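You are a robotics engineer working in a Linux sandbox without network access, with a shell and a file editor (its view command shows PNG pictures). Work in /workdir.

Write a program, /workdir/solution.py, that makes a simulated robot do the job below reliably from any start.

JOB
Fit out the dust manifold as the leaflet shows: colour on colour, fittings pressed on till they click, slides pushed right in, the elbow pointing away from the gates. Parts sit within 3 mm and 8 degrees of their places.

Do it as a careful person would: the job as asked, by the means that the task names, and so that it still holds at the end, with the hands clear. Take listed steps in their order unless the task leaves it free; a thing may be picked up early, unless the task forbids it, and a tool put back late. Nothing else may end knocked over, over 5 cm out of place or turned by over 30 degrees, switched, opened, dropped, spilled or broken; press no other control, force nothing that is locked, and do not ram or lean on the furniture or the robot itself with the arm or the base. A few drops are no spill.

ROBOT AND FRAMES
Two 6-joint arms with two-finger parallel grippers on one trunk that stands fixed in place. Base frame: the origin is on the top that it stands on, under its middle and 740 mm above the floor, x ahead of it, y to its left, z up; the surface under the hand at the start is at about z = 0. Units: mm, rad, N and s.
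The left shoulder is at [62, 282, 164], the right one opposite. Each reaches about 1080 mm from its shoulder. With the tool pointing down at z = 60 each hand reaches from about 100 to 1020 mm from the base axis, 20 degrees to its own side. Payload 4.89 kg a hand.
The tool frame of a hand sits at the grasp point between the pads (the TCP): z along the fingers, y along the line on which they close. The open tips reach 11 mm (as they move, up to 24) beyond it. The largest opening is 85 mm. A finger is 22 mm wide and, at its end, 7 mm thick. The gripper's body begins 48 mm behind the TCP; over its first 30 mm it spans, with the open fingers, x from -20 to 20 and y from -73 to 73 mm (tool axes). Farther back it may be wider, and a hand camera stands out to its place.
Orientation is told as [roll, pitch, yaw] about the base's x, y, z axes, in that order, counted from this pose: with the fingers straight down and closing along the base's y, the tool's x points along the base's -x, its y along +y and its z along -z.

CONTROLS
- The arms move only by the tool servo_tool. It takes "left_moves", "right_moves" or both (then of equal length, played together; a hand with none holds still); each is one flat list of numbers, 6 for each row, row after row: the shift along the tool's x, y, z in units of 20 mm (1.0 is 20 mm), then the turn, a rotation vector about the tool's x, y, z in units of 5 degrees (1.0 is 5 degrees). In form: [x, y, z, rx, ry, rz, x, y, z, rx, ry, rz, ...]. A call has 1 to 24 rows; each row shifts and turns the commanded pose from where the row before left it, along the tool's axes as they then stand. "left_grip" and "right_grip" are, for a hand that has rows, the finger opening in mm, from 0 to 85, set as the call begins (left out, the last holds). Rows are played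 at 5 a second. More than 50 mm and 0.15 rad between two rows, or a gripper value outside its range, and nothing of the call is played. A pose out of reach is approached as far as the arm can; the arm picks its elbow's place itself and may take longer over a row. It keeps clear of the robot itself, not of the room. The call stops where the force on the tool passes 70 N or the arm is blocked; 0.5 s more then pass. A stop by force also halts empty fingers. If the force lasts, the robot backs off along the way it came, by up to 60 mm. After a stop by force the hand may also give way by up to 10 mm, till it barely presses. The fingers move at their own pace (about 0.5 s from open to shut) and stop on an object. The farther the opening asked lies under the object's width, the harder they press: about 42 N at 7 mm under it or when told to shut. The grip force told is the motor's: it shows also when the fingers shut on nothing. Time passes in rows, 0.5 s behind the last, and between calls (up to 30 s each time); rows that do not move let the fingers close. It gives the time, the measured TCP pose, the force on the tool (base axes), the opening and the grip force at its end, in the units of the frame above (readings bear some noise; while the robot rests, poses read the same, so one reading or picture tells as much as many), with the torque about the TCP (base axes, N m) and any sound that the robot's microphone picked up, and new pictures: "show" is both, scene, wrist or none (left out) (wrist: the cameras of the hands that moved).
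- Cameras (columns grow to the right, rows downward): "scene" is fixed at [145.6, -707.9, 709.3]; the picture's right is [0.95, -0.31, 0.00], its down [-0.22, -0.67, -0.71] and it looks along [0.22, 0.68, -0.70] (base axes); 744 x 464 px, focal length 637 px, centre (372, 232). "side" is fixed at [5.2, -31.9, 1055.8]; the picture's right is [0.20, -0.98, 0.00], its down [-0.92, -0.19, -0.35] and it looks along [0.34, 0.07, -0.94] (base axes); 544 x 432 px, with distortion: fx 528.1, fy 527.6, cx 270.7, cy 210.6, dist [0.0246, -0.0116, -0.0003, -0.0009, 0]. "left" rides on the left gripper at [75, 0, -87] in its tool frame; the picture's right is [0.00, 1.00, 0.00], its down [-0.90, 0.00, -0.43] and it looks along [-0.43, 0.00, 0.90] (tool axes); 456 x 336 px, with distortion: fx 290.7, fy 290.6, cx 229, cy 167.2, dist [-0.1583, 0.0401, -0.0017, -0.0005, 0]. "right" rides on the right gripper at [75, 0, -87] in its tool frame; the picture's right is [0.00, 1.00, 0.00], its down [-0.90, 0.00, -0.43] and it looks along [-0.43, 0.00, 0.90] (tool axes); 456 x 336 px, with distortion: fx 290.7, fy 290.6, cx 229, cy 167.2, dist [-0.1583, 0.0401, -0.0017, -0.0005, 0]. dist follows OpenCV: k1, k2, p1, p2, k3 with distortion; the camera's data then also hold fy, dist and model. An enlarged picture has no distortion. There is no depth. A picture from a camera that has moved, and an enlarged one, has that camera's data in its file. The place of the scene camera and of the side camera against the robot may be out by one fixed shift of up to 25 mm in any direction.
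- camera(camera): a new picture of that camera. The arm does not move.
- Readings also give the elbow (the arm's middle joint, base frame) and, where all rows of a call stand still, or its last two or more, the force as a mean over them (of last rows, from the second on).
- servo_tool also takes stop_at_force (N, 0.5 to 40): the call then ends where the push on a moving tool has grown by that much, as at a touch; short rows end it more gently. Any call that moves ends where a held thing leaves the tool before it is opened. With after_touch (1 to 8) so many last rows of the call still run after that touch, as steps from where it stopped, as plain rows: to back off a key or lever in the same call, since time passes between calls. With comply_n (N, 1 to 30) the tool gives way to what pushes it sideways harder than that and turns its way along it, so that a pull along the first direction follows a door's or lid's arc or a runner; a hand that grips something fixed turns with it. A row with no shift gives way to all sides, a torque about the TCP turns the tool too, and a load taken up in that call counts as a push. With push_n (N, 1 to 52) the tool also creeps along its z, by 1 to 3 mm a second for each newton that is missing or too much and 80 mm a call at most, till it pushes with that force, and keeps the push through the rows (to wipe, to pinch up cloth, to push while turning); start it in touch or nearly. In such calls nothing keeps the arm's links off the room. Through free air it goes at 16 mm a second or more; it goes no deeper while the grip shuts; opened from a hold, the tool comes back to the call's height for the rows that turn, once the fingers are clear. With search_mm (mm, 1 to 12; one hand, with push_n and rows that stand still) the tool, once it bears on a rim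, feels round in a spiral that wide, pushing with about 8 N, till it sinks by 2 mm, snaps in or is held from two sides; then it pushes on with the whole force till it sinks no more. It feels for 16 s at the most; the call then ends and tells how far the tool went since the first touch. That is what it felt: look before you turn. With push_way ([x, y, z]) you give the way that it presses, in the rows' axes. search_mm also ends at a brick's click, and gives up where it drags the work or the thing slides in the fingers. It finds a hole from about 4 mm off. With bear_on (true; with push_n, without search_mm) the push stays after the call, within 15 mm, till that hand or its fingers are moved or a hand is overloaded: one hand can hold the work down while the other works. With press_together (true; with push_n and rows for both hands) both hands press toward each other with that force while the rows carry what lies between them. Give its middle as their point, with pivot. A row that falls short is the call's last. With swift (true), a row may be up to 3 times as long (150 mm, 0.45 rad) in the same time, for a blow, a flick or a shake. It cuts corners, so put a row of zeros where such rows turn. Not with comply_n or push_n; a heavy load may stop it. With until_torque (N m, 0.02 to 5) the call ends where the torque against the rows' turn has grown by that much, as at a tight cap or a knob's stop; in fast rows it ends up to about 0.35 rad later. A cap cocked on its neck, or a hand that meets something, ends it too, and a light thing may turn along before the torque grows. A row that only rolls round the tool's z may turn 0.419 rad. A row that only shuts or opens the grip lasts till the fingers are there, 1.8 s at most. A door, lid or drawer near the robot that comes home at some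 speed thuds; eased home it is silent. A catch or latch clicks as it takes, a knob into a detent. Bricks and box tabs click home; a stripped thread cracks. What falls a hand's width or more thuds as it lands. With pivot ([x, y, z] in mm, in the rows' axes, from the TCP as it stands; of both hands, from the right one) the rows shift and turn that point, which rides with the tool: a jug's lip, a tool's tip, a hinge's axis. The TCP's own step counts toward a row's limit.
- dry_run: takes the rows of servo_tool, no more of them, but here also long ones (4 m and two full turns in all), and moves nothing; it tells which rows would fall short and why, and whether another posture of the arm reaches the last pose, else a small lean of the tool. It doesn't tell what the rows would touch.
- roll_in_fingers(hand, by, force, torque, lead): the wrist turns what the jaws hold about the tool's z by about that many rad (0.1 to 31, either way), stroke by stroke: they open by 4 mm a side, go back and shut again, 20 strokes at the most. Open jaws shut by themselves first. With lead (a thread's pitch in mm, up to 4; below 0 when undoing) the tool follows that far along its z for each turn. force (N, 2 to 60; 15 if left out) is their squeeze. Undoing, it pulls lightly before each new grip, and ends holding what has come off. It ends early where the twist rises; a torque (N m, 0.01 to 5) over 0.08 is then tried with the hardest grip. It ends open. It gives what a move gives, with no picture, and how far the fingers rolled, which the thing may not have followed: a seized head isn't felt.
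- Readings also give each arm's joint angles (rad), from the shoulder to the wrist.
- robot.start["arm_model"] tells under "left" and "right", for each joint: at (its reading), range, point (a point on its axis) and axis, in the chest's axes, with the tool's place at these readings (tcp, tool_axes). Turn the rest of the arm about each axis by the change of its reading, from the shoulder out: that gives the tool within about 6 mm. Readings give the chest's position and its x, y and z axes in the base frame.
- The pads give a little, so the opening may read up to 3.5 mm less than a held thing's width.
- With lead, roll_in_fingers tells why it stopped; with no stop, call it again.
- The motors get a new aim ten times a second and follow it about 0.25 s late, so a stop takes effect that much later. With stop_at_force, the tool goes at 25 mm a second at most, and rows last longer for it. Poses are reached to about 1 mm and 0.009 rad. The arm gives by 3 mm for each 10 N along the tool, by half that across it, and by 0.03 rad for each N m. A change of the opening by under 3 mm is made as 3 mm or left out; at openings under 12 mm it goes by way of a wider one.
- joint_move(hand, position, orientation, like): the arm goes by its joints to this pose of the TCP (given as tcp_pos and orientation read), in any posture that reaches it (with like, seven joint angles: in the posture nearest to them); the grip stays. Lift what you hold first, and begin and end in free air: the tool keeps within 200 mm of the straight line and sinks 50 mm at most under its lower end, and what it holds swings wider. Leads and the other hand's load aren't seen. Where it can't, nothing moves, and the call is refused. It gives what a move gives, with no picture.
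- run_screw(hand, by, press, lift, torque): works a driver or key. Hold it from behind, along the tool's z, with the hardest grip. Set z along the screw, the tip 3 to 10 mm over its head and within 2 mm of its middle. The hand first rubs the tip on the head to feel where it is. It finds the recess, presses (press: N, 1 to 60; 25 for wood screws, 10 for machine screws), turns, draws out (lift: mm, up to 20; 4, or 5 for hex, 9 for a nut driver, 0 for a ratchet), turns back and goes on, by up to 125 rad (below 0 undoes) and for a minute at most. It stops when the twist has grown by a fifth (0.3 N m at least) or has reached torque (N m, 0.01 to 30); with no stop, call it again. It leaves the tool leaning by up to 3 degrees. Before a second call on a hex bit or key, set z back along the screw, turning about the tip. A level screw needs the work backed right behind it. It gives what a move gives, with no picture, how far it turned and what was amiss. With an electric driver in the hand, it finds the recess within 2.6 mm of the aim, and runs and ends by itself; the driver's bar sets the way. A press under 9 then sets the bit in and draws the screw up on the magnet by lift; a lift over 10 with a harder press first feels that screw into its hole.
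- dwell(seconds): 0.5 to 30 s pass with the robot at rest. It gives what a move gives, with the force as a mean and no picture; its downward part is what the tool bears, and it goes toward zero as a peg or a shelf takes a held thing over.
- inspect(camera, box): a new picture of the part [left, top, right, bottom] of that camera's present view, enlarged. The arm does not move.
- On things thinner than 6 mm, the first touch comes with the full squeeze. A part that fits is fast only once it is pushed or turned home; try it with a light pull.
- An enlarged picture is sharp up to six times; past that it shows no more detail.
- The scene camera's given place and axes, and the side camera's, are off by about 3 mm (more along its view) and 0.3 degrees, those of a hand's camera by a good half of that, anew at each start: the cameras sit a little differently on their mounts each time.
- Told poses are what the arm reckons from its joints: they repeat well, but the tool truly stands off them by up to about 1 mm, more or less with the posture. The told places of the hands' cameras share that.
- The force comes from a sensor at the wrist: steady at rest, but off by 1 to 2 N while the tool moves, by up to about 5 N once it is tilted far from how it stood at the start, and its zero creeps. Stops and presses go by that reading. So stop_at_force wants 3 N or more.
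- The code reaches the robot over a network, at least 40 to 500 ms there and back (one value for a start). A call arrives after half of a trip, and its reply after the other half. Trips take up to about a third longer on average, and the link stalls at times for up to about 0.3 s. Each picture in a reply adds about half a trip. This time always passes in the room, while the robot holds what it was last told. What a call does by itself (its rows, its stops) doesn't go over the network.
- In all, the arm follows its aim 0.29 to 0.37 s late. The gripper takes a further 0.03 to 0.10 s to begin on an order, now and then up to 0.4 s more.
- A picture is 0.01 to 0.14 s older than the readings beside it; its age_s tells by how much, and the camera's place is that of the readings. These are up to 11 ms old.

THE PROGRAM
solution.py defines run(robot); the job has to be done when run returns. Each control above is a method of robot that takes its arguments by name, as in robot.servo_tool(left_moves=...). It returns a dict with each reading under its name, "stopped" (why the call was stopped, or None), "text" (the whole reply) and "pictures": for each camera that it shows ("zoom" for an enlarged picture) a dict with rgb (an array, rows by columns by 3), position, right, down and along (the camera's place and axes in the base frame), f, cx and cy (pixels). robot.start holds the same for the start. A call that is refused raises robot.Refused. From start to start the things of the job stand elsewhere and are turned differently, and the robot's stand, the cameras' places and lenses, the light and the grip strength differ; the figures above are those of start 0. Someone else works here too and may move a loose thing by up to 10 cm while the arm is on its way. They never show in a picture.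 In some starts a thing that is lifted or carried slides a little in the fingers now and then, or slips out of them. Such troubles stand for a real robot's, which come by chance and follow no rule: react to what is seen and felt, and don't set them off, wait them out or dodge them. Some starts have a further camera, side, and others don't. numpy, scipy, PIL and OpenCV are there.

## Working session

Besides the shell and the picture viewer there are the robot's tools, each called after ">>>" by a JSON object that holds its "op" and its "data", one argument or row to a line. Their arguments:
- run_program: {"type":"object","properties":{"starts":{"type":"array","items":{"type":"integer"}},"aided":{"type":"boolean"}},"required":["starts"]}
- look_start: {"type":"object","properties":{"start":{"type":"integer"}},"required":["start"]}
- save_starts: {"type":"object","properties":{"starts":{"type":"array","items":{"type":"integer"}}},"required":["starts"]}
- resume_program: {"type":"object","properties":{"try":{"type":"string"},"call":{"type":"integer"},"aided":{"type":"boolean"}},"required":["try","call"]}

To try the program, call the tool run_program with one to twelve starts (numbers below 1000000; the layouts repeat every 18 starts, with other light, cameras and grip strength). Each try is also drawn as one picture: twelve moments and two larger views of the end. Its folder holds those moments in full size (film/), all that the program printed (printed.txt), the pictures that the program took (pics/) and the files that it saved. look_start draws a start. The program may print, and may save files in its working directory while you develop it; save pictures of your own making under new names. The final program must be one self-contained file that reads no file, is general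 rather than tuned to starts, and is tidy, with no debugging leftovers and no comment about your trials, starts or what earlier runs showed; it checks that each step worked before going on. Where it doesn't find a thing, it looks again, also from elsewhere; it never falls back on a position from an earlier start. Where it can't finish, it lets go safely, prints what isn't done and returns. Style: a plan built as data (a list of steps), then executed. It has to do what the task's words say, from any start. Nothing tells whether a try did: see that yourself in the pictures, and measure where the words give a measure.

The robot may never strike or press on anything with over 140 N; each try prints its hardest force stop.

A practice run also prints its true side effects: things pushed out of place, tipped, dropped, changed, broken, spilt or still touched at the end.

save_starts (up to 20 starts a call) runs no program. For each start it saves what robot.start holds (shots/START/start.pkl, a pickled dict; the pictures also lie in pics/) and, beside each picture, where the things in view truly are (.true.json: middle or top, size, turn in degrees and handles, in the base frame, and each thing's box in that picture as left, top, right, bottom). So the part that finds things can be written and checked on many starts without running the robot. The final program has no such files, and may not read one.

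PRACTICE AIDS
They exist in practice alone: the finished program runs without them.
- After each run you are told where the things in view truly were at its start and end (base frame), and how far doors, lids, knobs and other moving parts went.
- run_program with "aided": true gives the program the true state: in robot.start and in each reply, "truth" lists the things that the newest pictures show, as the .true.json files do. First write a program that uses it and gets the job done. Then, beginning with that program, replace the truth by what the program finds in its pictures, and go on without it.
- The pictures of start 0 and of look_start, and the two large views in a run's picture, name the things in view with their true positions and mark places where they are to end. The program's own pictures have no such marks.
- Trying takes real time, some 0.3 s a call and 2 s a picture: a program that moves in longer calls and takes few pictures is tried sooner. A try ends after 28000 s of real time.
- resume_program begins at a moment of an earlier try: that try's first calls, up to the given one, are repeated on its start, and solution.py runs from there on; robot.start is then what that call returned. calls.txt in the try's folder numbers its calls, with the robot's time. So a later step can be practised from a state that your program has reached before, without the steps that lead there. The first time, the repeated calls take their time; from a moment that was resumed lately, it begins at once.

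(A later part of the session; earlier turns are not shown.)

```bash
cd /workdir && cat src/30_picture.py src/40_search.py
```

```text
# ======================================================================================
# Pictures, and fitting shapes to their edges
# ======================================================================================

class Picture:
    """A picture without distortion. camera is its pose: x to the right, y down, z along the view."""

    def __init__(self, shot, forward=0.0):
        self.f, self.centre = float(shot["f"]), np.array([shot["cx"], shot["cy"]]) - 0.5
        rgb = np.asarray(shot["rgb"])
        if np.any(shot.get("dist", 0)):
            lens, plain = (np.array([[self.f, 0, self.centre[0]], [0, fy, self.centre[1]], [0, 0, 1]])
                           for fy in (shot["fy"], self.f))
            rgb = cv2.undistort(rgb, lens, np.asarray(shot["dist"], float), None, plain)
        axes = np.column_stack([shot["right"], shot["down"], shot["along"]])
        self.camera = pose(Rotation.from_matrix(axes).as_matrix(), shot["position"]) @ shift(0, 0, forward)
        self.eye = self.camera[:3, 3]
        self.rgb, self.size = rgb.astype(np.float32), np.array(rgb.shape[1::-1])
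        self.robot = np.full(rgb.shape[:2], np.inf, np.float32)   # depth of the robot, where it shows
        self.screen = self.robot                                  # the same with other things added
        self.smoothed = {}

    def project(self, points):
        """Pixels and depths of points."""
        p = (np.asarray(points, float) - self.eye) @ self.camera[:3, :3]
        depth = np.maximum(p[..., 2], 1.0)
        return self.centre + self.f * p[..., :2] / depth[..., None], depth

    def rays(self, pixels):
        """The lines of sight through pixels, for a depth of 1."""
        xy = (np.asarray(pixels, float) - self.centre) / self.f
        return np.concatenate([xy, np.ones_like(xy[..., :1])], -1) @ self.camera[:3, :3].T

    def at_height(self, pixels, z):
        """The points of the level z that show at these pixels."""
        rays = self.rays(pixels)
        return self.eye + rays * ((z - self.eye[2]) / np.minimum(rays[..., 2:], -0.05))

    def smooth(self, sigma):
        sigma = max(0.7, round(sigma * 2) / 2)
        if sigma not in self.smoothed:
            self.smoothed[sigma] = cv2.GaussianBlur(self.rgb, (0, 0), sigma)
        return self.smoothed[sigma]

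    def mark_robot(self, centres, radii):
        pixels, depths = self.project(centres)
        for k in np.argsort(radii - depths):
            if depths[k] > 1.3 * radii[k] and np.abs(pixels[k]).max() < 5000:
                size = self.f * (radii[k] + 1) * np.linalg.norm(centres[k] - self.eye) / depths[k] ** 2
                cv2.circle(self.robot, np.int32(pixels[k]), int(size + 1), float(depths[k] - radii[k]), -1)

    def screen_with(self, things, floor=0.0):
        """Let these things hide what lies behind them, as far as they rise over the floor."""
        rays = self.rays(np.moveaxis(np.mgrid[1.5:self.size[1]:4, 1.5:self.size[0]:4][::-1], 0, -1))
        lengths, nearest = np.linalg.norm(rays, axis=-1), np.full(rays.shape[:2], np.inf, np.float32)
        for thing in things:
            near = np.linalg.norm(np.cross(rays, thing.middle - self.eye), axis=-1) < (thing.kind.radius + 3) * lengths
            depths, gaps = np.zeros(near.sum()), 0
            for _ in range(14):
                depths += gaps / lengths[near]
                gaps = np.minimum(thing.distance(self.eye + depths[:, None] * rays[near]) - 1, 500)
            met = (gaps < 1.5) & (self.eye[2] + depths * rays[near][:, 2] > floor)
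            nearest[near] = np.minimum(nearest[near], np.where(met, depths + 5, np.inf))
        self.screen = np.minimum(self.robot, cv2.resize(nearest, tuple(self.size), interpolation=cv2.INTER_NEAREST))

    def shows(self, points):
        """Which points lie in the picture, and not behind its screen."""
        pixels, depths = self.project(points)
        inside = np.all((pixels >= 3) & (pixels < self.size - 3), axis=-1)
        u, v = np.moveaxis(np.where(inside[..., None], pixels, 0).astype(int), -1, 0)
        return inside & (depths < self.screen[v, u])

    def outline(self, shape, T, every=1):
        """Points and tangents, in the shape's frame, of its edges that show in the picture."""
        eye = apply(inverse(T), self.eye)
        points, tangents = shape.edge_points(eye)[::every], shape.edges[::every, 3:6]
        shown = self.shows(apply(T, points))
        shown[shown] = shape.shows(points[shown], eye)
        return points[shown], tangents[shown]

    def match(self, T, outline, reach):
        """Look for an edge within reach (mm) to both sides of each outline point.

        Gives the points, the normals across edge and line of sight, how far along these the
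        edge lies, and its strength from 0 to 1.
        """
        points, tangents = apply(T, outline[0]), outline[1] @ T[:3, :3].T
        normals = np.cross(unit(points - self.eye), tangents)
        keep = np.linalg.norm(normals, axis=1) > 0.25
        points, tangents, normals = points[keep], tangents[keep], unit(normals[keep])
        if not len(points):
            return points, normals, np.zeros(0), np.zeros(0)
        pixels, depths = self.project(points)
        along = unit(self.project(points + tangents)[0] - pixels)
        across = along[:, ::-1] * [-1, 1]
        scale = np.sum((self.project(points + normals)[0] - pixels) * across, 1)
        per_mm = self.f / np.median(depths)
        step = max(0.6, reach * per_mm / 9)
        count = int(np.ceil(reach * per_mm / step)) + 2
        ladder = np.arange(-count, count + 1) * step
        line = pixels[:, None] + across[:, None] * ladder[:, None]
        aside = along[:, None] * max(1.0, 0.6 * per_mm)
        profile = sum(sample(self.smooth(step * 0.9), line + k * aside) for k in (-1, 0, 1)) / 3
        slope = np.linalg.norm(profile[:, 2:] - profile[:, :-2], axis=2) / (profile.mean((1, 2))[:, None] + 30)
        left, middle, right = slope[:, :-2], slope[:, 1:-1], slope[:, 2:]
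        bulge = np.maximum(2 * middle - left - right, 1e-6)
        offsets = (ladder[2:-2] + step * 0.5 * (right - left) / bulge) / scale[:, None]
        strengths = np.where((middle >= left) & (middle > right), middle ** 2 / (middle ** 2 + 0.07 ** 2), 0)
        best = np.argmax(strengths * middle ** 0.25 * np.exp(-1.5 * np.minimum(np.abs(offsets) / reach, 5) ** 2), 1)
        pick = np.arange(len(points)), best
        return points, normals, np.where(strengths[pick] > 0, offsets[pick], 0), strengths[pick]


def sample(image, pixels):
    pixels = pixels.astype(np.float32)
    return cv2.remap(image, pixels[..., 0], pixels[..., 1], cv2.INTER_LINEAR, borderMode=cv2.BORDER_REPLICATE)


FREE = np.eye(6)
LEVEL, ON_TABLE = FREE[:, [0, 1, 2, 5]], FREE[:, [0, 1, 5]]
COARSE, FINE = (6, 4, 3, 2), (2, 1.4, 1, 0.7, 0.7)


def fit(picture, shape, T, reaches=COARSE + FINE, freedom=FREE, every=1):
    """Move pose T till the shape's outline lies on the picture's edges.

    The columns of freedom are the allowed motions (shift, then turn, in the base frame's axes).
    """
    damping = freedom.T @ np.diag([1, 1, 1, 600, 600, 600]) @ freedom * 0.02
    for reach in reaches:
        outline = picture.outline(shape, T, every)
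        for _ in range(2):
            points, normals, offsets, strengths = picture.match(T, outline, reach)
            if len(points) < 12:
                return T
            middle = points.mean(0)
            J = np.hstack([normals, np.cross(points - middle, normals)]) @ freedom
            move = np.zeros(J.shape[1])
            for width in (1.0, 0.5, 0.3):
                weights = strengths / (1 + ((offsets - J @ move) / (width * reach)) ** 2) ** 2
                move = np.linalg.solve(J.T @ (J * weights[:, None]) + damping * reach ** 2, J.T @ (weights * offsets))
            move = freedom @ move
            T = shift(move[:3]) @ about(middle, pose(twist(move[3:]))) @ T
    return T


def agreement(picture, shape, T, tolerance=0.5):
    """The share of the shape's outline that lies on edges, with weight on its worst direction."""
    tolerance = max(tolerance, 1.1 * np.linalg.norm(T[:3, 3] - picture.eye) / picture.f)
    _, normals, offsets, strengths = picture.match(T, picture.outline(shape, T), 2 * tolerance)
    hits, flat = strengths * np.exp(-(offsets / tolerance) ** 2), normals @ picture.camera[:3, :2]
    shares = np.linalg.eigvals(np.linalg.solve(flat.T @ flat + 3 * np.eye(2), flat.T @ (flat * hits[:, None]))).real
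    return 0.75 * shares.min() + 0.25 * shares.max()


def clutter(picture, shape, T):
    """Of the picture's edges within the shape's outline, the share that the shape does not explain."""
    pixels, depths = picture.project(apply(T, picture.outline(shape, T)[0]))
    if len(pixels) < 12:
        return 1.0
    per_mm = picture.f / np.median(depths)
    shades = np.uint8(np.clip(100 * np.log(picture.smooth(0.35 * per_mm) / 30 + 1), 0, 255))
    edges = (cv2.Canny(shades, 90 / per_mm, 180 / per_mm, L2gradient=True) > 0) & np.isinf(picture.screen)
    inside, explained = np.zeros((2, *edges.shape), np.uint8)
    cv2.fillConvexPoly(inside, cv2.convexHull(np.int32(pixels + 0.5)), 1)
    for pixel in np.int32(pixels + 0.5):
        cv2.circle(explained, pixel, round(1.5 * per_mm), 1, -1)
    return np.sum(edges & (inside > explained)) / (np.sum(edges & (inside + explained > 0)) + 20 * per_mm)


# ======================================================================================
# Searching a picture for a thing
# ======================================================================================

def colour_shares(rgb):
    """How much each pixel is of each colour, from 0 to 1."""
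    r, g, b = np.moveaxis(np.log(rgb + 4), -1, 0)
    warm, green = r - b, g - (r + b) / 2
    shares = {"red": np.clip(-green / 0.15 - 0.7, 0, 1) * (warm > 0.3),
              "yellow": np.clip(green / 0.15 - 1.5, 0, 1),
              "blue": np.clip(-warm / 0.25 - 1.3, 0, 1)}
    shares["any"] = np.ones_like(r)
    shares["grey"] = np.clip(1 - sum(shares[colour] for colour in COLOURS), 0, 1) * np.clip((0.75 - warm) / 0.3, 0, 1)
    return shares


BINS = 8   # of edge directions


def edge_maps(picture, grid, pitch, colour):
    """The picture laid on a level grid: one map for each edge direction, and one of the colour."""
    pixels, depths = picture.project(grid)
    image = sample(picture.smooth(0.7 * pitch * picture.f / np.median(depths)), pixels)
    seen = picture.shows(grid)
    seen &= np.isinf(cv2.remap(picture.screen, *np.moveaxis(np.float32(pixels), -1, 0), cv2.INTER_NEAREST))
    scale = 8 * (cv2.blur(image.mean(2), (7, 7)) + 30)[..., None]
    dx, dy = (cv2.Sobel(image, cv2.CV_32F, *order) / scale for order in ((1, 0), (0, 1)))
    double = np.sum((dx + 1j * dy) ** 2, 2)
    strength = np.abs(double) / (np.abs(double) + 0.035 ** 2) * cv2.erode(np.uint8(seen), np.ones((3, 3)))
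    maps = []
    for k in range(BINS):
        facing = np.cos(np.angle(double) - 2 * np.pi * k / BINS)
        along = np.float32(strength * np.maximum(-facing, 0) ** 2)
        maps.append(cv2.GaussianBlur(cv2.dilate(along, np.ones((3, 3))), (0, 0), 1.0))
    maps = np.where(seen, np.maximum(maps - 0.4 * np.mean(maps, 0), 0), 0.12)
    return np.uint8(255 * maps[:, ::2, ::2]), np.float32(colour_shares(image)[colour] * seen)[::2, ::2]


def orientations(kind, tilt, count):
    """Rotations with the z axis up to tilt from the vertical; count sets how close they lie."""
    axes = [Z] + [axis for axis in directions(count) if angle_between(axis, Z) < tilt]
    spins = np.array([turn(Z, angle)[:3, :3] for angle in kind.spins])
    return np.concatenate([swing(Z, axis)[:3, :3] @ spins for axis in axes])


def search(picture, thing, rotations, around, reach, count=1, distinct=None):
    """The best matches of the thing's outline, as (score, pose). It rests as high as the point around."""
    kind, side = thing.kind, 16
    small = kind.radius < 100
    pitch = 1.0 if small else 2.5
    heights = around[2] - np.min(rotations[:, 2] @ (kind.points - kind.middle).T, 1)
    level, tiles = np.median(heights), int(np.ceil(reach / (side * pitch)))
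    border = int(0.8 * kind.radius / pitch)
    steps = (np.arange(2 * (tiles * side + 2 * border)) - tiles * side - 2 * border) * pitch
    grid = np.stack(np.broadcast_arrays(around[0] + steps, around[1] + steps[:, None], level), -1)
    maps, colour = edge_maps(picture, grid, pitch, thing.colour)
    colour = np.minimum(cv2.GaussianBlur(colour, (0, 0), 0.2 * kind.radius / pitch) / 0.5, 1)
    windows = np.lib.stride_tricks.sliding_window_view(maps, (side, side), (1, 2))
    found = []
    for row, column in itertools.product(border + side * np.arange(tiles), repeat=2):
        tint = colour[row:row + side, column:column + side]
        if tint.max() < 0.5:
            continue
        middles = grid[2 * row + side, 2 * column + side] + (heights - level)[:, None] * Z
        views = np.argmax(np.einsum("ni,nij->nj", picture.eye - middles, rotations) @ VIEWS.T, 1)
        local = np.array([kind.template(view) for view in views])
        points = (local[..., :3] - kind.middle) @ rotations.transpose(0, 2, 1) + middles[:, None] - picture.eye
        ends = points + local[..., 3:] @ rotations.transpose(0, 2, 1)
        points, ends = (picture.eye[:2] + p[..., :2] * (level - picture.eye[2]) / np.minimum(p[..., 2:], -20)
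                        for p in (points, ends))
        bins = np.round(np.arctan2(*(ends - points).T[::-1]).T / np.pi * BINS).astype(int) % BINS
        cells = np.round((points - grid[0, 0, :2]) / (2 * pitch) - side / 2).astype(int)
        cells = np.clip(cells, 0, windows.shape[1] - 1)
        scores = windows[bins, cells[..., 1], cells[..., 0]].sum(1, dtype=np.uint16) * (tint / 255 / local.shape[1])
        scores = scores.reshape(len(rotations), -1)
        for k in np.argsort(-scores.max(1))[:60]:
            v, u = divmod(scores[k].argmax(), side)
            middle = middles[k] + 2 * pitch * np.array([u - side / 2, v - side / 2, 0])
            found.append((scores[k].max(), pose(rotations[k], middle) @ shift(-kind.middle)))
    best = []
    for score, T in sorted(found, key=lambda match: -match[0]):
        if len(best) < count and all(distinct(T, other) for _, other in best):
            best.append((score, T))
    return best


def rest_gap(world, thing, T):
    """How far a thing in pose T would float over the table and the other things; below 0, sink in."""
    return world.things_distance(apply(T, thing.kind.points), (thing,)).min()


def unlikeliness(world, thing, T):
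    gap = rest_gap(world, thing, T)
    leaning = np.interp(tilt_of(T), [0, 15, 26, 40], [0, 0.045, 0.045, 0.1]) * (thing.kind is not ELBOW)
    return leaning + 0.02 * max(0, -3 - gap, gap - (20 if thing.kind is SLIDE else 12))


def recognise(world, picture, thing, around):
    """The pose, resting near a point, that explains the picture best, as (score, pose)."""
    kind, reach = thing.kind, 32 if thing.kind is ELBOW else 16

    def score(T, tolerance):
        in_sight = min(1, picture.shows(apply(T, kind.points)).mean() / 0.75)
        return in_sight * agreement(picture, kind.shape, T, tolerance) - unlikeliness(world, thing, T)

    rotations = orientations(kind, 181, 120) if thing.tumbled else orientations(kind, 26, 300)
    matches = search(picture, thing, rotations, around, reach, 12, lambda A, B: kind.difference(A, B) > 5)
    matches += search(picture, thing, orientations(kind, 0, 1), around, reach)
    poses = [fit(picture, kind.shape, T, (3, 2), LEVEL, every=2) for _, T in matches]
    poses = [fit(picture, kind.shape, T, (2.5, 1.8, 1.2), every=2) for T in poses]
    poses = [fit(picture, kind.shape, T, FINE[1:]) for T in sorted(poses, key=lambda T: -score(T, 0.7))[:4]]
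    return max(((score(T, 0.5), T) for T in poses), key=lambda match: match[0], default=(0, None))


def search_leaflet(picture):
    """The pose by the wall in which the sheet is most plainly paler than what lies around it: (score, pose)."""
    paleness = np.log(picture.smooth(1)[..., 2] + 4)
    edges = LEAFLET.shape.edges[::3]
    outward = np.cross(edges[:, 3:6], LEAFLET_FACE[:3, 2])
    places = np.array([shift(x, y, 0) for x in range(400, 600, 5) for y in range(-220, 180, 8)])
    poses = np.concatenate([places @ turn(Z, yaw) for yaw in LEAFLET.spins])
    inner, outer = (placed(poses, edges[:, :3] + side * outward) for side in (-6, 6))
    contrast = sample(paleness, picture.project(inner)[0]) - sample(paleness, picture.project(outer)[0])
    scores = np.mean(np.clip(contrast / 0.2, -1, 1) * (picture.shows(inner) & picture.shows(outer)), 1)
    return scores.max(), fit(picture, LEAFLET.shape, poses[scores.argmax()], (5, 4, 3, 2), ON_TABLE)


def lettering(picture, T):
    """How strongly letters show on the front face of a gate in pose T; None if that face is not in sight."""
    x, z = np.meshgrid(np.arange(-19, 19.1, 0.5), np.arange(4, 9.1))
    band = apply(T, np.stack([x, np.full_like(x, -28), z], -1))
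    if -T[:3, 1] @ unit(picture.eye - band.mean((0, 1))) < 0.22 or picture.shows(band).mean() < 0.95:
        return None
    rows = np.log(sample(picture.smooth(1), picture.project(band)[0]) + 10)
    ripple = np.linalg.norm(cv2.GaussianBlur(rows, (5, 3), 0) - cv2.GaussianBlur(rows, (17, 3), 0), axis=2)
    return np.median(ripple[:, 8:-8].mean(0))


def colour_share(picture, points, colour):
    """How much of a colour shows at these points."""
    points = points[picture.shows(points)]
    if not len(points):
        return 0.0
    return colour_shares(sample(picture.smooth(1), picture.project(points[None])[0]))[colour].mean()


def spigot_colours(picture, T):
    """The colours of the front row of spigots of a base in pose T, or None if they are not plain to see."""
    a = np.radians(np.arange(0, 360, 10))
    rim = np.stack([16.4 * np.cos(a), FRONT_ROW + 16.4 * np.sin(a), np.full_like(a, BASE_TOP + 12)], 1)
    shares = [{colour: colour_share(picture, apply(T, rim + x * X), colour) for colour in COLOURS} for x in SPIGOT_X]
    order = max(itertools.permutations(COLOURS), key=lambda order: sum(map(dict.get, shares, order)))
    return order if np.median(list(map(dict.get, shares, order))) > 0.3 else None
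```

```bash
cd /workdir && cat src/50_arm.py src/60_world.py src/70_hand.py
```

```text
# ======================================================================================
# The robot's body: kinematics, and balls that stand for its links
# ======================================================================================

def spin(axis, angles):
    """Rotation matrices about one of the three axes, one for each angle (rad)."""
    i, j = (axis + 1) % 3, (axis + 2) % 3
    R = np.tile(np.eye(3), (len(angles), 1, 1))
    R[:, i, i] = R[:, j, j] = np.cos(angles)
    R[:, j, i] = np.sin(angles)
    R[:, i, j] = -R[:, j, i]
    return R


class Arm:
    """One arm. The right one is the left one's mirror image, so both are worked out as a left one."""

    # base, shoulder, upper arm, elbow, forearm, and the three links of the wrist
    RADII = np.array([66, 62, 52, 58, 42, 44, 44, 42])
    BALLS = (3, 4, 9, 4, 10, 5, 4, 4)

    def __init__(self, model, chest):
        kept = [0, 1, 3, 4, 5, 6]
        points, axes = np.array(model["point"])[kept] + chest, np.array(model["axis"])[kept]
        self.mirror = np.array([1, np.sign(points[0, 1]), 1])
        self.origin = points[0] * self.mirror
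        self.upper, self.fore = (np.linalg.norm(np.cross(points[k + 1] - points[k], axes[1])) for k in (1, 2))
        self.offset = abs((points[4] - points[0]) @ axes[1])
        self.wrist = abs((points[5] - points[4]) @ axes[4])
        self.tool = abs((np.array(model["tcp"]) + chest - points[4]) @ axes[5])
        self.low, self.high = np.array(model["range"])[kept].T + [[0.11], [-0.11]]
        self.low[2], self.low[4], self.high[4] = 0.4, 0.35, np.pi - 0.35   # off the singular postures

    def chain(self, Q):
        """Tool poses (n, 4, 4) and the ends of the links' axes (n, 8, 2, 3) for joint angles (n, 6)."""
        Q = np.atleast_2d(Q)
        pan = spin(2, -Q[:, 0])
        side = -pan[:, :, 1]
        upper, fore = ((pan @ spin(1, a))[:, :, 2] for a in (Q[:, 1], Q[:, 1] + Q[:, 2]))
        bent = pan @ spin(1, Q[:, 1] + Q[:, 2] - Q[:, 3])
        R = bent @ spin(0, Q[:, 4] - np.pi / 2) @ spin(2, Q[:, 5]) @ TOOL_DOWN[:3, :3]
        shoulder = np.tile(self.origin, (len(Q), 1))
        elbow = shoulder + self.upper * upper
        first = elbow + self.fore * fore
        second = first + self.offset * side
        third = second + self.wrist * bent[:, :, 0]
        links = np.array([(shoulder * [1, 1, 0], shoulder + 15 * Z),
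                          (shoulder + 38 * side, shoulder + 158 * side),
                          (shoulder + 138 * side, elbow + 138 * side),
                          (elbow + 20 * side, elbow + 150 * side),
                          (elbow + 7 * side, first + 7 * side),
                          (first - 13 * side, second),
                          (second - 12 * bent[:, :, 0], third + 10 * bent[:, :, 0]),
                          (third - 20 * R[:, :, 2], third + 80 * R[:, :, 2])])
        T = np.tile(HERE, (len(Q), 1, 1))
        T[:, :3, :3] = R * np.outer(self.mirror, self.mirror)
        T[:, :3, 3] = (third + self.tool * R[:, :, 2]) * self.mirror
        return T, links.transpose(2, 0, 1, 3) * self.mirror

    def solve(self, T):
        """Joint angles (n, 6) for tool poses; rows of nan where the arm does not get there."""
        T = np.reshape(T, (-1, 4, 4))
        R = T[:, :3, :3] * np.outer(self.mirror, self.mirror)
        w = T[:, :3, 3] * self.mirror - self.tool * R[:, :, 2] - self.origin
        radius = np.hypot(w[:, 0], w[:, 1])
        pan = np.arctan2(w[:, 1], w[:, 0]) + np.arcsin(np.minimum(self.offset / radius, 1))
        N = spin(2, -pan) @ R @ TOOL_DOWN[:3, :3]
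        bent, lean = np.arctan2(N[:, 0, 2], N[:, 2, 2]), -np.arcsin(np.clip(N[:, 1, 2], -1, 1))
        rest = spin(0, -lean) @ spin(1, -bent) @ N
        out = w[:, 0] * np.cos(pan) + w[:, 1] * np.sin(pan) - self.wrist * np.cos(bent)
        up = w[:, 2] + self.wrist * np.sin(bent)
        cosine = (out ** 2 + up ** 2 - self.upper ** 2 - self.fore ** 2) / (2 * self.upper * self.fore)
        elbow = np.arccos(np.clip(cosine, -1, 1))
        lift = np.arctan2(out, up) - np.arctan2(self.fore * np.sin(elbow), self.upper + self.fore * np.cos(elbow))
        Q = np.stack([-pan, lift, elbow, lift + elbow - bent, lean + np.pi / 2,
                      np.arctan2(rest[:, 1, 0], rest[:, 0, 0])], 1)
        Q[np.any((Q < self.low) | (Q > self.high), 1) | (radius < self.offset + 25)] = np.nan
        return Q

    def link_balls(self, links):
        """Centres (n, k, 3) and radii (k) of balls along the links, and the link that each is on."""
        link = np.repeat(np.arange(8), self.BALLS)
        share = np.concatenate([np.linspace(0, 1, n) for n in self.BALLS])[:, None]
        return links[:, link, 0] * (1 - share) + links[:, link, 1] * share, self.RADII[link], link


def placed(T, balls):
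    """Centres (n, k, 3) of balls given in a frame, for n poses of that frame."""
    return balls[:, :3] @ T[:, :3, :3].transpose(0, 2, 1) + T[:, None, :3, 3]


# ======================================================================================
# What is known of the room, and ways through it
# ======================================================================================

class Trouble(Exception):
    """Something did not go as planned; another try may help."""


class Stuck(Exception):
    """The job cannot be finished."""


@dataclass(eq=False)
class Thing:
    name: str
    kind: Kind
    colour: str
    tumbled: bool = False         # whether it may lie any way up
    pose: np.ndarray = None       # None while its place is not known
    last_pose: np.ndarray = None  # where it was when it went missing
    front_known: bool = False     # of a gate: whether its pose tells on which side the slot is
    host: "Thing" = None          # what it is fitted to
    seat: np.ndarray = None       # its pose in the host's frame
    proud: bool = False           # whether it is in its place, but not yet right home

    @property
    def middle(self):
        return apply(self.pose, self.kind.middle)

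    def distance(self, points):
        return self.kind.shape.distance(apply(inverse(self.pose), points), filled=True)


def furniture_distance(points):
    """Distance to the workplace's bounds: the wall, the shelf, its brackets, the robot's middle post."""
    brackets = np.maximum(box_distance(points, (405, -325, 480), (900, 235, 900)),
                          (points - (405, 0, 598)) @ unit([-0.44, 0, -1]))
    return np.minimum.reduce([630 - points[..., 0], brackets,
                              box_distance(points, (348, -345, 600), (900, 265, 900)),
                              rod_distance(points, (0, 0, 0), (0, 0, 60), 50),
                              box_distance(points, (-100, -30, 95), (66, 30, 130)),
                              rod_distance(points, (0, 0, 130), (-140, 0, 800), 20)])


def unseen_leaflet_distance(points):
    """Distance to all the room that the leaflet may take up, as long as it has not been found."""
    return np.maximum(box_distance(points, (420, -360, -50), (900, 320, 265)),
                      (points - 420 * X) @ unit([-np.sqrt(3), 0, 1]))


JOINT_LEVERS = np.array([600, 500, 400, 330, 330, 330])   # mm of way that a radian counts for
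FREE_AIR = 15                                             # clearance for fast moves


class World:
    def __init__(self, robot, things):
        self.robot, self.things = robot, {thing.name: thing for thing in things}
        self.left, self.right = self.hands = [Hand(self, side) for side in ("left", "right")]
        self.left.other, self.right.other = self.right, self.left
        self.random = np.random.default_rng(0)
        self.base, self.spigot_colours = self.things["base"], None
        self.heard = ""          # the sounds since this was last cleared
        self.failed_grips = []   # tool poses at which the fingers got no hold

    def call(self, control, **arguments):
        try:
            reply = getattr(self.robot, control)(**arguments)
        except self.robot.Refused as refusal:
            raise Trouble(f"{control} was refused: {refusal}") from None
        self.heard += " ".join(line for line in reply["text"].splitlines() if line.startswith("heard"))
        for hand in self.hands:
            hand.read(reply)
        return reply

    def known(self, without=()):
        return [thing for thing in self.things.values() if thing.pose is not None and thing not in without]

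    def relocate(self, thing, T):
        """Note a new pose; what is fitted to the thing goes along."""
        thing.pose = T
        for part in self.things.values():
            if part.host is thing:
                self.relocate(part, None if T is None else T @ part.seat)

    def lose(self, thing):
        """Note that a thing's place is no longer known."""
        thing.last_pose, thing.tumbled = thing.pose, thing.kind is not BASE
        thing.host, thing.front_known, thing.proud = None, False, False
        self.relocate(thing, None)

    def things_distance(self, points, without=(), within=100):
        """Distance to the table and to the things on it; exact only up to within."""
        nearest = points[..., 2].copy()
        for thing in self.known(without):
            near = np.sum((points - thing.middle) ** 2, -1) < (thing.kind.radius + within) ** 2
            if near.any():
                nearest[near] = np.minimum(nearest[near], thing.distance(points[near]))
        if self.things["leaflet"].pose is None and self.things["leaflet"] not in without:
            nearest = np.minimum(nearest, unseen_leaflet_distance(points))
        return nearest

    def clearance(self, hand, Q, gap, held=None, others=None, other_gap=None, without=()):
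        """The room to spare (mm) in each posture Q, with one row for each posture of the other arm.

        held is the load's kind and its pose in the tool frame.
        """
        arm, gripper = hand.arm, gripper_balls(gap)
        T, links = arm.chain(Q)
        if held:
            gripper = np.vstack([gripper, np.pad(apply(held[1], held[0].points), ((0, 0), (0, 1)))])
        tool = placed(T, gripper)
        centres, radii, link = arm.link_balls(links)
        centres, radii = np.concatenate([centres, tool], 1), np.concatenate([radii, gripper[:, 3]])
        link = np.concatenate([link, np.full(len(gripper), 8)])
        allowance = np.where(link < 8, 12, np.where(radii > 15, 4, 0))
        moving = link > 1
        spare = [self.things_distance(centres[:, moving], (hand.load, *without)) - (radii + allowance)[moving],
                 furniture_distance(centres[:, moving]) - radii[moving] - 10]
        for own, first, margin in ((0, 5, 32), (1, 5, 30), (2, 5, 30), (4, 8, 22), (5, 8, 0)):
            ends = links[:, own, :, None]
            spare.append(rod_distance(centres[:, link >= first], ends[:, 0], ends[:, 1], arm.RADII[own])
                         - radii[link >= first] - margin)
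        alone = np.min([part.min(1) for part in spare], 0)
        rows = []
        for posture in [hand.other.joints] if others is None else others:
            T_other, links_other = hand.other.arm.chain(posture)
            spare = [rod_distance(centres, *ends, radius) - 22 for ends, radius in zip(links_other[0], arm.RADII)]
            spare = np.minimum.reduce(spare)
            balls = gripper_balls(other_gap or hand.other.gap)
            near = np.linalg.norm(centres - apply(T_other[0], -50 * Z), axis=-1) < 200
            apart_by = cdist(centres[near], placed(T_other, balls)[0]) - balls[:, 3]
            spare[near] = np.minimum(spare[near], apart_by.min(1) - 2)
            rows.append(np.minimum(alone, (spare - radii).min(1)))
        return np.array(rows)

    def route(self, hand, goal):
        """Postures that lead to the goal posture, by straight lines in joint space."""
        def clearance(Q):
            return self.clearance(hand, Q, hand.gap, hand.held)[0]

        ends = np.array([hand.joints, goal])
        at_ends = clearance(ends)

        def is_clear(a, b):
            Q = np.linspace(a, b, int(np.linalg.norm((b - a) * JOINT_LEVERS) / 14) + 2)
            leaving = at_ends - 2 + 0.08 * cdist(Q * JOINT_LEVERS, ends * JOINT_LEVERS)
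            return np.all(clearance(Q) >= np.minimum(leaving.min(1), FREE_AIR))

        if is_clear(*ends):
            return list(ends)
        T = hand.arm.chain(ends)[0]
        raised = hand.arm.solve([shift(0, 0, up) @ end for end in T for up in (30, 70, 120, 180)])
        share = self.random.uniform(-0.1, 1.1, (600, 1))
        scatter = self.random.normal(size=(600, 6)) * self.random.uniform(0.1, 0.6, (600, 1))
        nodes = np.vstack([raised, ends[0] + share * (ends[1] - ends[0]) + scatter])
        nodes = nodes[np.all((nodes > hand.arm.low) & (nodes < hand.arm.high), 1)]
        nodes = np.vstack([ends, nodes[clearance(nodes) > FREE_AIR + 10][:70]])
        lengths = cdist(nodes * JOINT_LEVERS, nodes * JOINT_LEVERS) + 60
        checked = {}
        while len(checked) < 500:
            before = dijkstra(lengths, indices=1, return_predecessors=True)[1]
            if before[0] < 0:
                break
            path = [0]
            while path[-1] != 1:
                path.append(before[path[-1]])
            for edge in zip(path, path[1:]):
                if edge not in checked:
                    checked[edge] = is_clear(*nodes[list(edge)])
                if not checked[edge]:
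                    lengths[edge] = lengths[edge[::-1]] = np.inf
                    break
            else:
                return list(nodes[path])
        raise Trouble(f"no free way for the {hand.side} arm")


# ======================================================================================
# A hand: its moves and its camera
# ======================================================================================

@dataclass(order=True)
class Option:
    """One of several ways that a hand could take, with the posture that the other arm needs for it."""
    cost: float
    index: int
    hand: "Hand" = field(compare=False)
    poses: np.ndarray = field(compare=False)
    rest: np.ndarray = field(compare=False)


class Hand:
    def __init__(self, world, side):
        start = world.robot.start
        self.world, self.side, self.other = world, side, None
        self.arm = Arm(start["arm_model"][side], np.asarray(start["chest position"]))
        self.load, self.grip, self.idle_force = None, None, np.zeros(3)
        self.read(start)
        self.lens = start["pictures"][side]
        self.camera = inverse(self.pose) @ Picture(self.lens).camera
        self.camera_forward = 0.0   # how far the camera truly sits ahead of its given place
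        folded = self.arm.solve(shift((self.arm.origin * [1, 1, 0] + [370, -134, 260]) * self.arm.mirror) @ TOOL_DOWN)[0]
        self.rests = [np.r_[-np.radians(pan), folded[1:]] for pan in (55, 100, 145)]

    def read(self, reply):
        if f"{self.side}_tcp_pos" in reply:
            R = Rotation.from_euler("xyz", reply[f"{self.side}_orientation"]).as_matrix()
            self.pose = pose(R, reply[f"{self.side}_tcp_pos"]) @ TOOL_DOWN
            self.joints = np.delete(reply[f"{self.side}_joint angles"], 2)
            self.gap, self.force = reply[f"{self.side}_finger_gap"], np.array(reply[f"{self.side}_wrist_force"])
        if self.load:
            self.load.pose = self.pose @ inverse(self.grip.pose)

    @property
    def has_dropped(self):
        return self.load is not None and self.gap < self.grip.width - 12

    @property
    def held(self):
        return self.load and (self.load.kind, inverse(self.grip.pose))

    def play(self, poses, gap=None, **manner):
        """Go through these tool poses, one in each row. Gives the last reply."""
        steps = [inverse(a) @ b for a, b in zip([self.pose, *poses], poses)]
        rows = [np.r_[step[:3, 3] / 20, np.degrees(rotvec_of(step)) / 5] for step in steps]
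        if gap is not None:
            manner[f"{self.side}_grip"] = float(gap)
        for first in range(0, len(rows), 24):
            moves = {f"{self.side}_moves": np.round(rows[first:first + 24], 5).ravel().tolist()}
            reply = self.world.call("servo_tool", **moves, **manner)
            if self.has_dropped:
                raise Trouble(f"the {self.load.name} slipped out of the fingers")
            if reply["stopped"]:
                break
        return reply

    def follow(self, poses, gap=None):
        """Play poses in free air, and make sure of the arrival."""
        reply = self.play(poses, gap)
        if reply["stopped"] or apart(self.pose, poses[-1])[0] > 6:
            raise Trouble(f"the {self.side} hand did not arrive: {reply['stopped'] or 'it fell short'}")
        self.idle_force = np.clip(self.force, -3, 3)

    def line(self, T, step=40):
        distance, angle = apart(self.pose, T)
        count = int(max(distance / step, angle / 7)) + 1
        return [between(self.pose, T, k / count) for k in range(1, count + 1)]

    def travel(self, posture, gap=None):
        if gap is not None and abs(gap - self.gap) > 2:
            self.set_gap(gap)
        corners = self.world.route(self, posture)
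        poses = []
        for a, b in zip(corners, corners[1:]):
            T = self.arm.chain(np.linspace(a, b, 41))[0]
            fastest = np.max([apart(*pair) for pair in zip(T, T[1:])], 0) * 40
            count = int(max(fastest[0] / 46, fastest[1] / 7.8, np.abs(b - a).max() / 0.2)) + 1
            poses += list(self.arm.chain(np.linspace(a, b, count + 1)[1:])[0])
        self.follow(poses)

    def set_gap(self, gap):
        self.play([self.pose], gap)

    def push(self, way, force, rows=5, **manner):
        """Creep along a direction till the push, over the force felt in free air, is so strong."""
        force = np.clip(force - self.idle_force @ way, 1, 50)
        self.play([self.pose] * rows, push_n=float(force), push_way=(way @ self.pose[:3, :3]).tolist(), **manner)

    def let_go(self):
        """Open the fingers and draw them back."""
        opening, self.load = self.grip.opening, None
        self.set_gap(opening)
        self.follow(self.line(approach(self.pose)[0], 20))

    def options(self, ways, gap, held=None, extra=0.0, without=(), rests=None, least=1.5):
        """The ways (n, k, 4, 4: k tool poses each) that the arm can take, the cheapest first."""
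        ways, rests = np.asarray(ways), self.other.rests if rests is None else rests
        Q = self.arm.solve(ways).reshape(len(ways), -1, 6)
        reached = np.flatnonzero(np.all(np.abs(Q - Q[:, :1]) < 1, (1, 2)))
        if not len(reached):
            return []
        Q = Q[reached]
        room = self.world.clearance(self, Q.reshape(-1, 6), gap, held, rests, without=without)
        room = room.reshape(len(rests), len(Q), -1).min(2)
        costs = (np.linalg.norm((Q[:, 0] - self.joints) * JOINT_LEVERS, axis=1)
                 + 0.5 * np.linalg.norm((np.array(rests) - self.other.joints) * JOINT_LEVERS, axis=1)[:, None]
                 + np.broadcast_to(extra, len(ways))[reached] + 12 * np.maximum(12 - room, 0) ** 2)
        costs[room < least] = np.inf
        return sorted(Option(costs[r, k], index, self, ways[index], rests[r])
                      for k, (index, r) in enumerate(zip(reached, costs.argmin(0))) if np.isfinite(costs[r, k]))

    def begin(self, option, gap=None):
        """Get the other arm out of the way, and go to the first pose of the way."""
        if np.abs(self.other.joints - option.rest).max() > 0.05:
            self.other.travel(option.rest)
        self.travel(self.arm.solve(option.poses[0])[0], gap)

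    def body(self, posture=None):
        """Centres and radii of the balls of the whole arm."""
        T, links = self.arm.chain(self.joints if posture is None else posture)
        centres, radii, _ = self.arm.link_balls(links)
        gripper = gripper_balls(self.gap)
        tool = placed(T if posture is not None else self.pose[None], gripper)
        return np.vstack([centres[0], tool[0]]), np.concatenate([radii, gripper[:, 3]])

    def look(self, subject=None, point=None, radius=None):
        """A picture of a thing: the whole view, or an enlarged one that reaches so far around a point."""
        if point is None:
            shot = self.world.call("camera", camera=self.side)["pictures"][self.side]
        else:
            lens, seen = self.lens, apply(inverse(self.pose @ self.camera), point)
            matrix = np.array([[lens["f"], 0, lens["cx"]], [0, lens.get("fy", lens["f"]), lens["cy"]], [0, 0, 1.0]])
            pixel = cv2.projectPoints(seen[None], np.zeros(3), np.zeros(3), matrix,
                                      np.array(lens.get("dist", np.zeros(5)), float))[0].ravel()
            size = np.array(lens["rgb"].shape[1::-1])
            half = size / 2 * np.clip(2 * lens["f"] * radius / max(seen[2], 1) / size[1], 1 / 6, 0.98)
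            middle = np.clip(pixel, half, size - half)
            box = np.round(np.r_[middle - half, middle + half]).astype(int).tolist()
            shot = self.world.call("inspect", camera=self.side, box=box)["pictures"]["zoom"]
        picture = Picture(shot, self.camera_forward)
        picture.mark_robot(*map(np.concatenate, zip(self.body(), self.other.body())))
        picture.screen_with(self.world.known((subject,)), 0 if point is None else floor_under(point))
        return picture

    def viewpoints(self, point, distance):
        """Tool poses from which the camera has the point in the part of its view above the fingers."""
        sight = apply(self.camera, distance * unit([0, -0.13, 1]))
        return np.array([shift(point) @ turn(Z, yaw) @ turn(Y, pitch) @ turn(X, roll) @ TOOL_DOWN @ shift(-sight)
                         for yaw in range(0, 360, 20) for pitch in (-30, -15, 0, 15) for roll in (-20, 0, 20)])


def floor_under(point):
    """The height up to which things cannot hide this point: over the base, its top lies behind it."""
    return BASE_TOP + 3 if point[2] > BASE_TOP + 5 else 0


def from_side(side):
    """A wish for take_view: to look from this direction."""
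    return lambda eyes: 4000 * (1 - eyes @ unit(side))


def take_view(world, point, distance, wish, subject=None, hands=None):
    """Bring a hand's camera to where it sees the point, and give that hand.

    wish(directions from the point to the eye) gives a further cost for each viewpoint.
    """
    options = []
    for hand in hands or world.hands:
        if not hand.load:
            poses = np.concatenate([hand.viewpoints(point, share * distance) for share in (1, 0.8)])
            eyes = (poses @ hand.camera)[:, :3, 3]
            extra = 4 * (distance - np.linalg.norm(eyes - point, axis=1)) + wish(unit(eyes - point))
            options += hand.options(poses[:, None], hand.gap, extra=extra, least=FREE_AIR)
    for option in sorted(options):
        hand = option.hand
        eye = (option.poses[0] @ hand.camera)[:3, 3]
        sight = point + np.linspace(0.2, 0.8, 12)[:, None] * (eye - point)
        own, other = hand.body(hand.arm.solve(option.poses[0])), hand.other.body(option.rest)
        links = sum(Arm.BALLS[:5])
        centres, radii = np.vstack([own[0][:links], other[0]]), np.concatenate([own[1][:links], other[1]])
        if (min((cdist(sight, centres) - radii).min(), furniture_distance(sight).min()) > 20
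                and world.things_distance(sight, (subject,)).min() > 10):
            hand.begin(option)
            return hand
    raise Trouble("no hand gets a view of the place")
```

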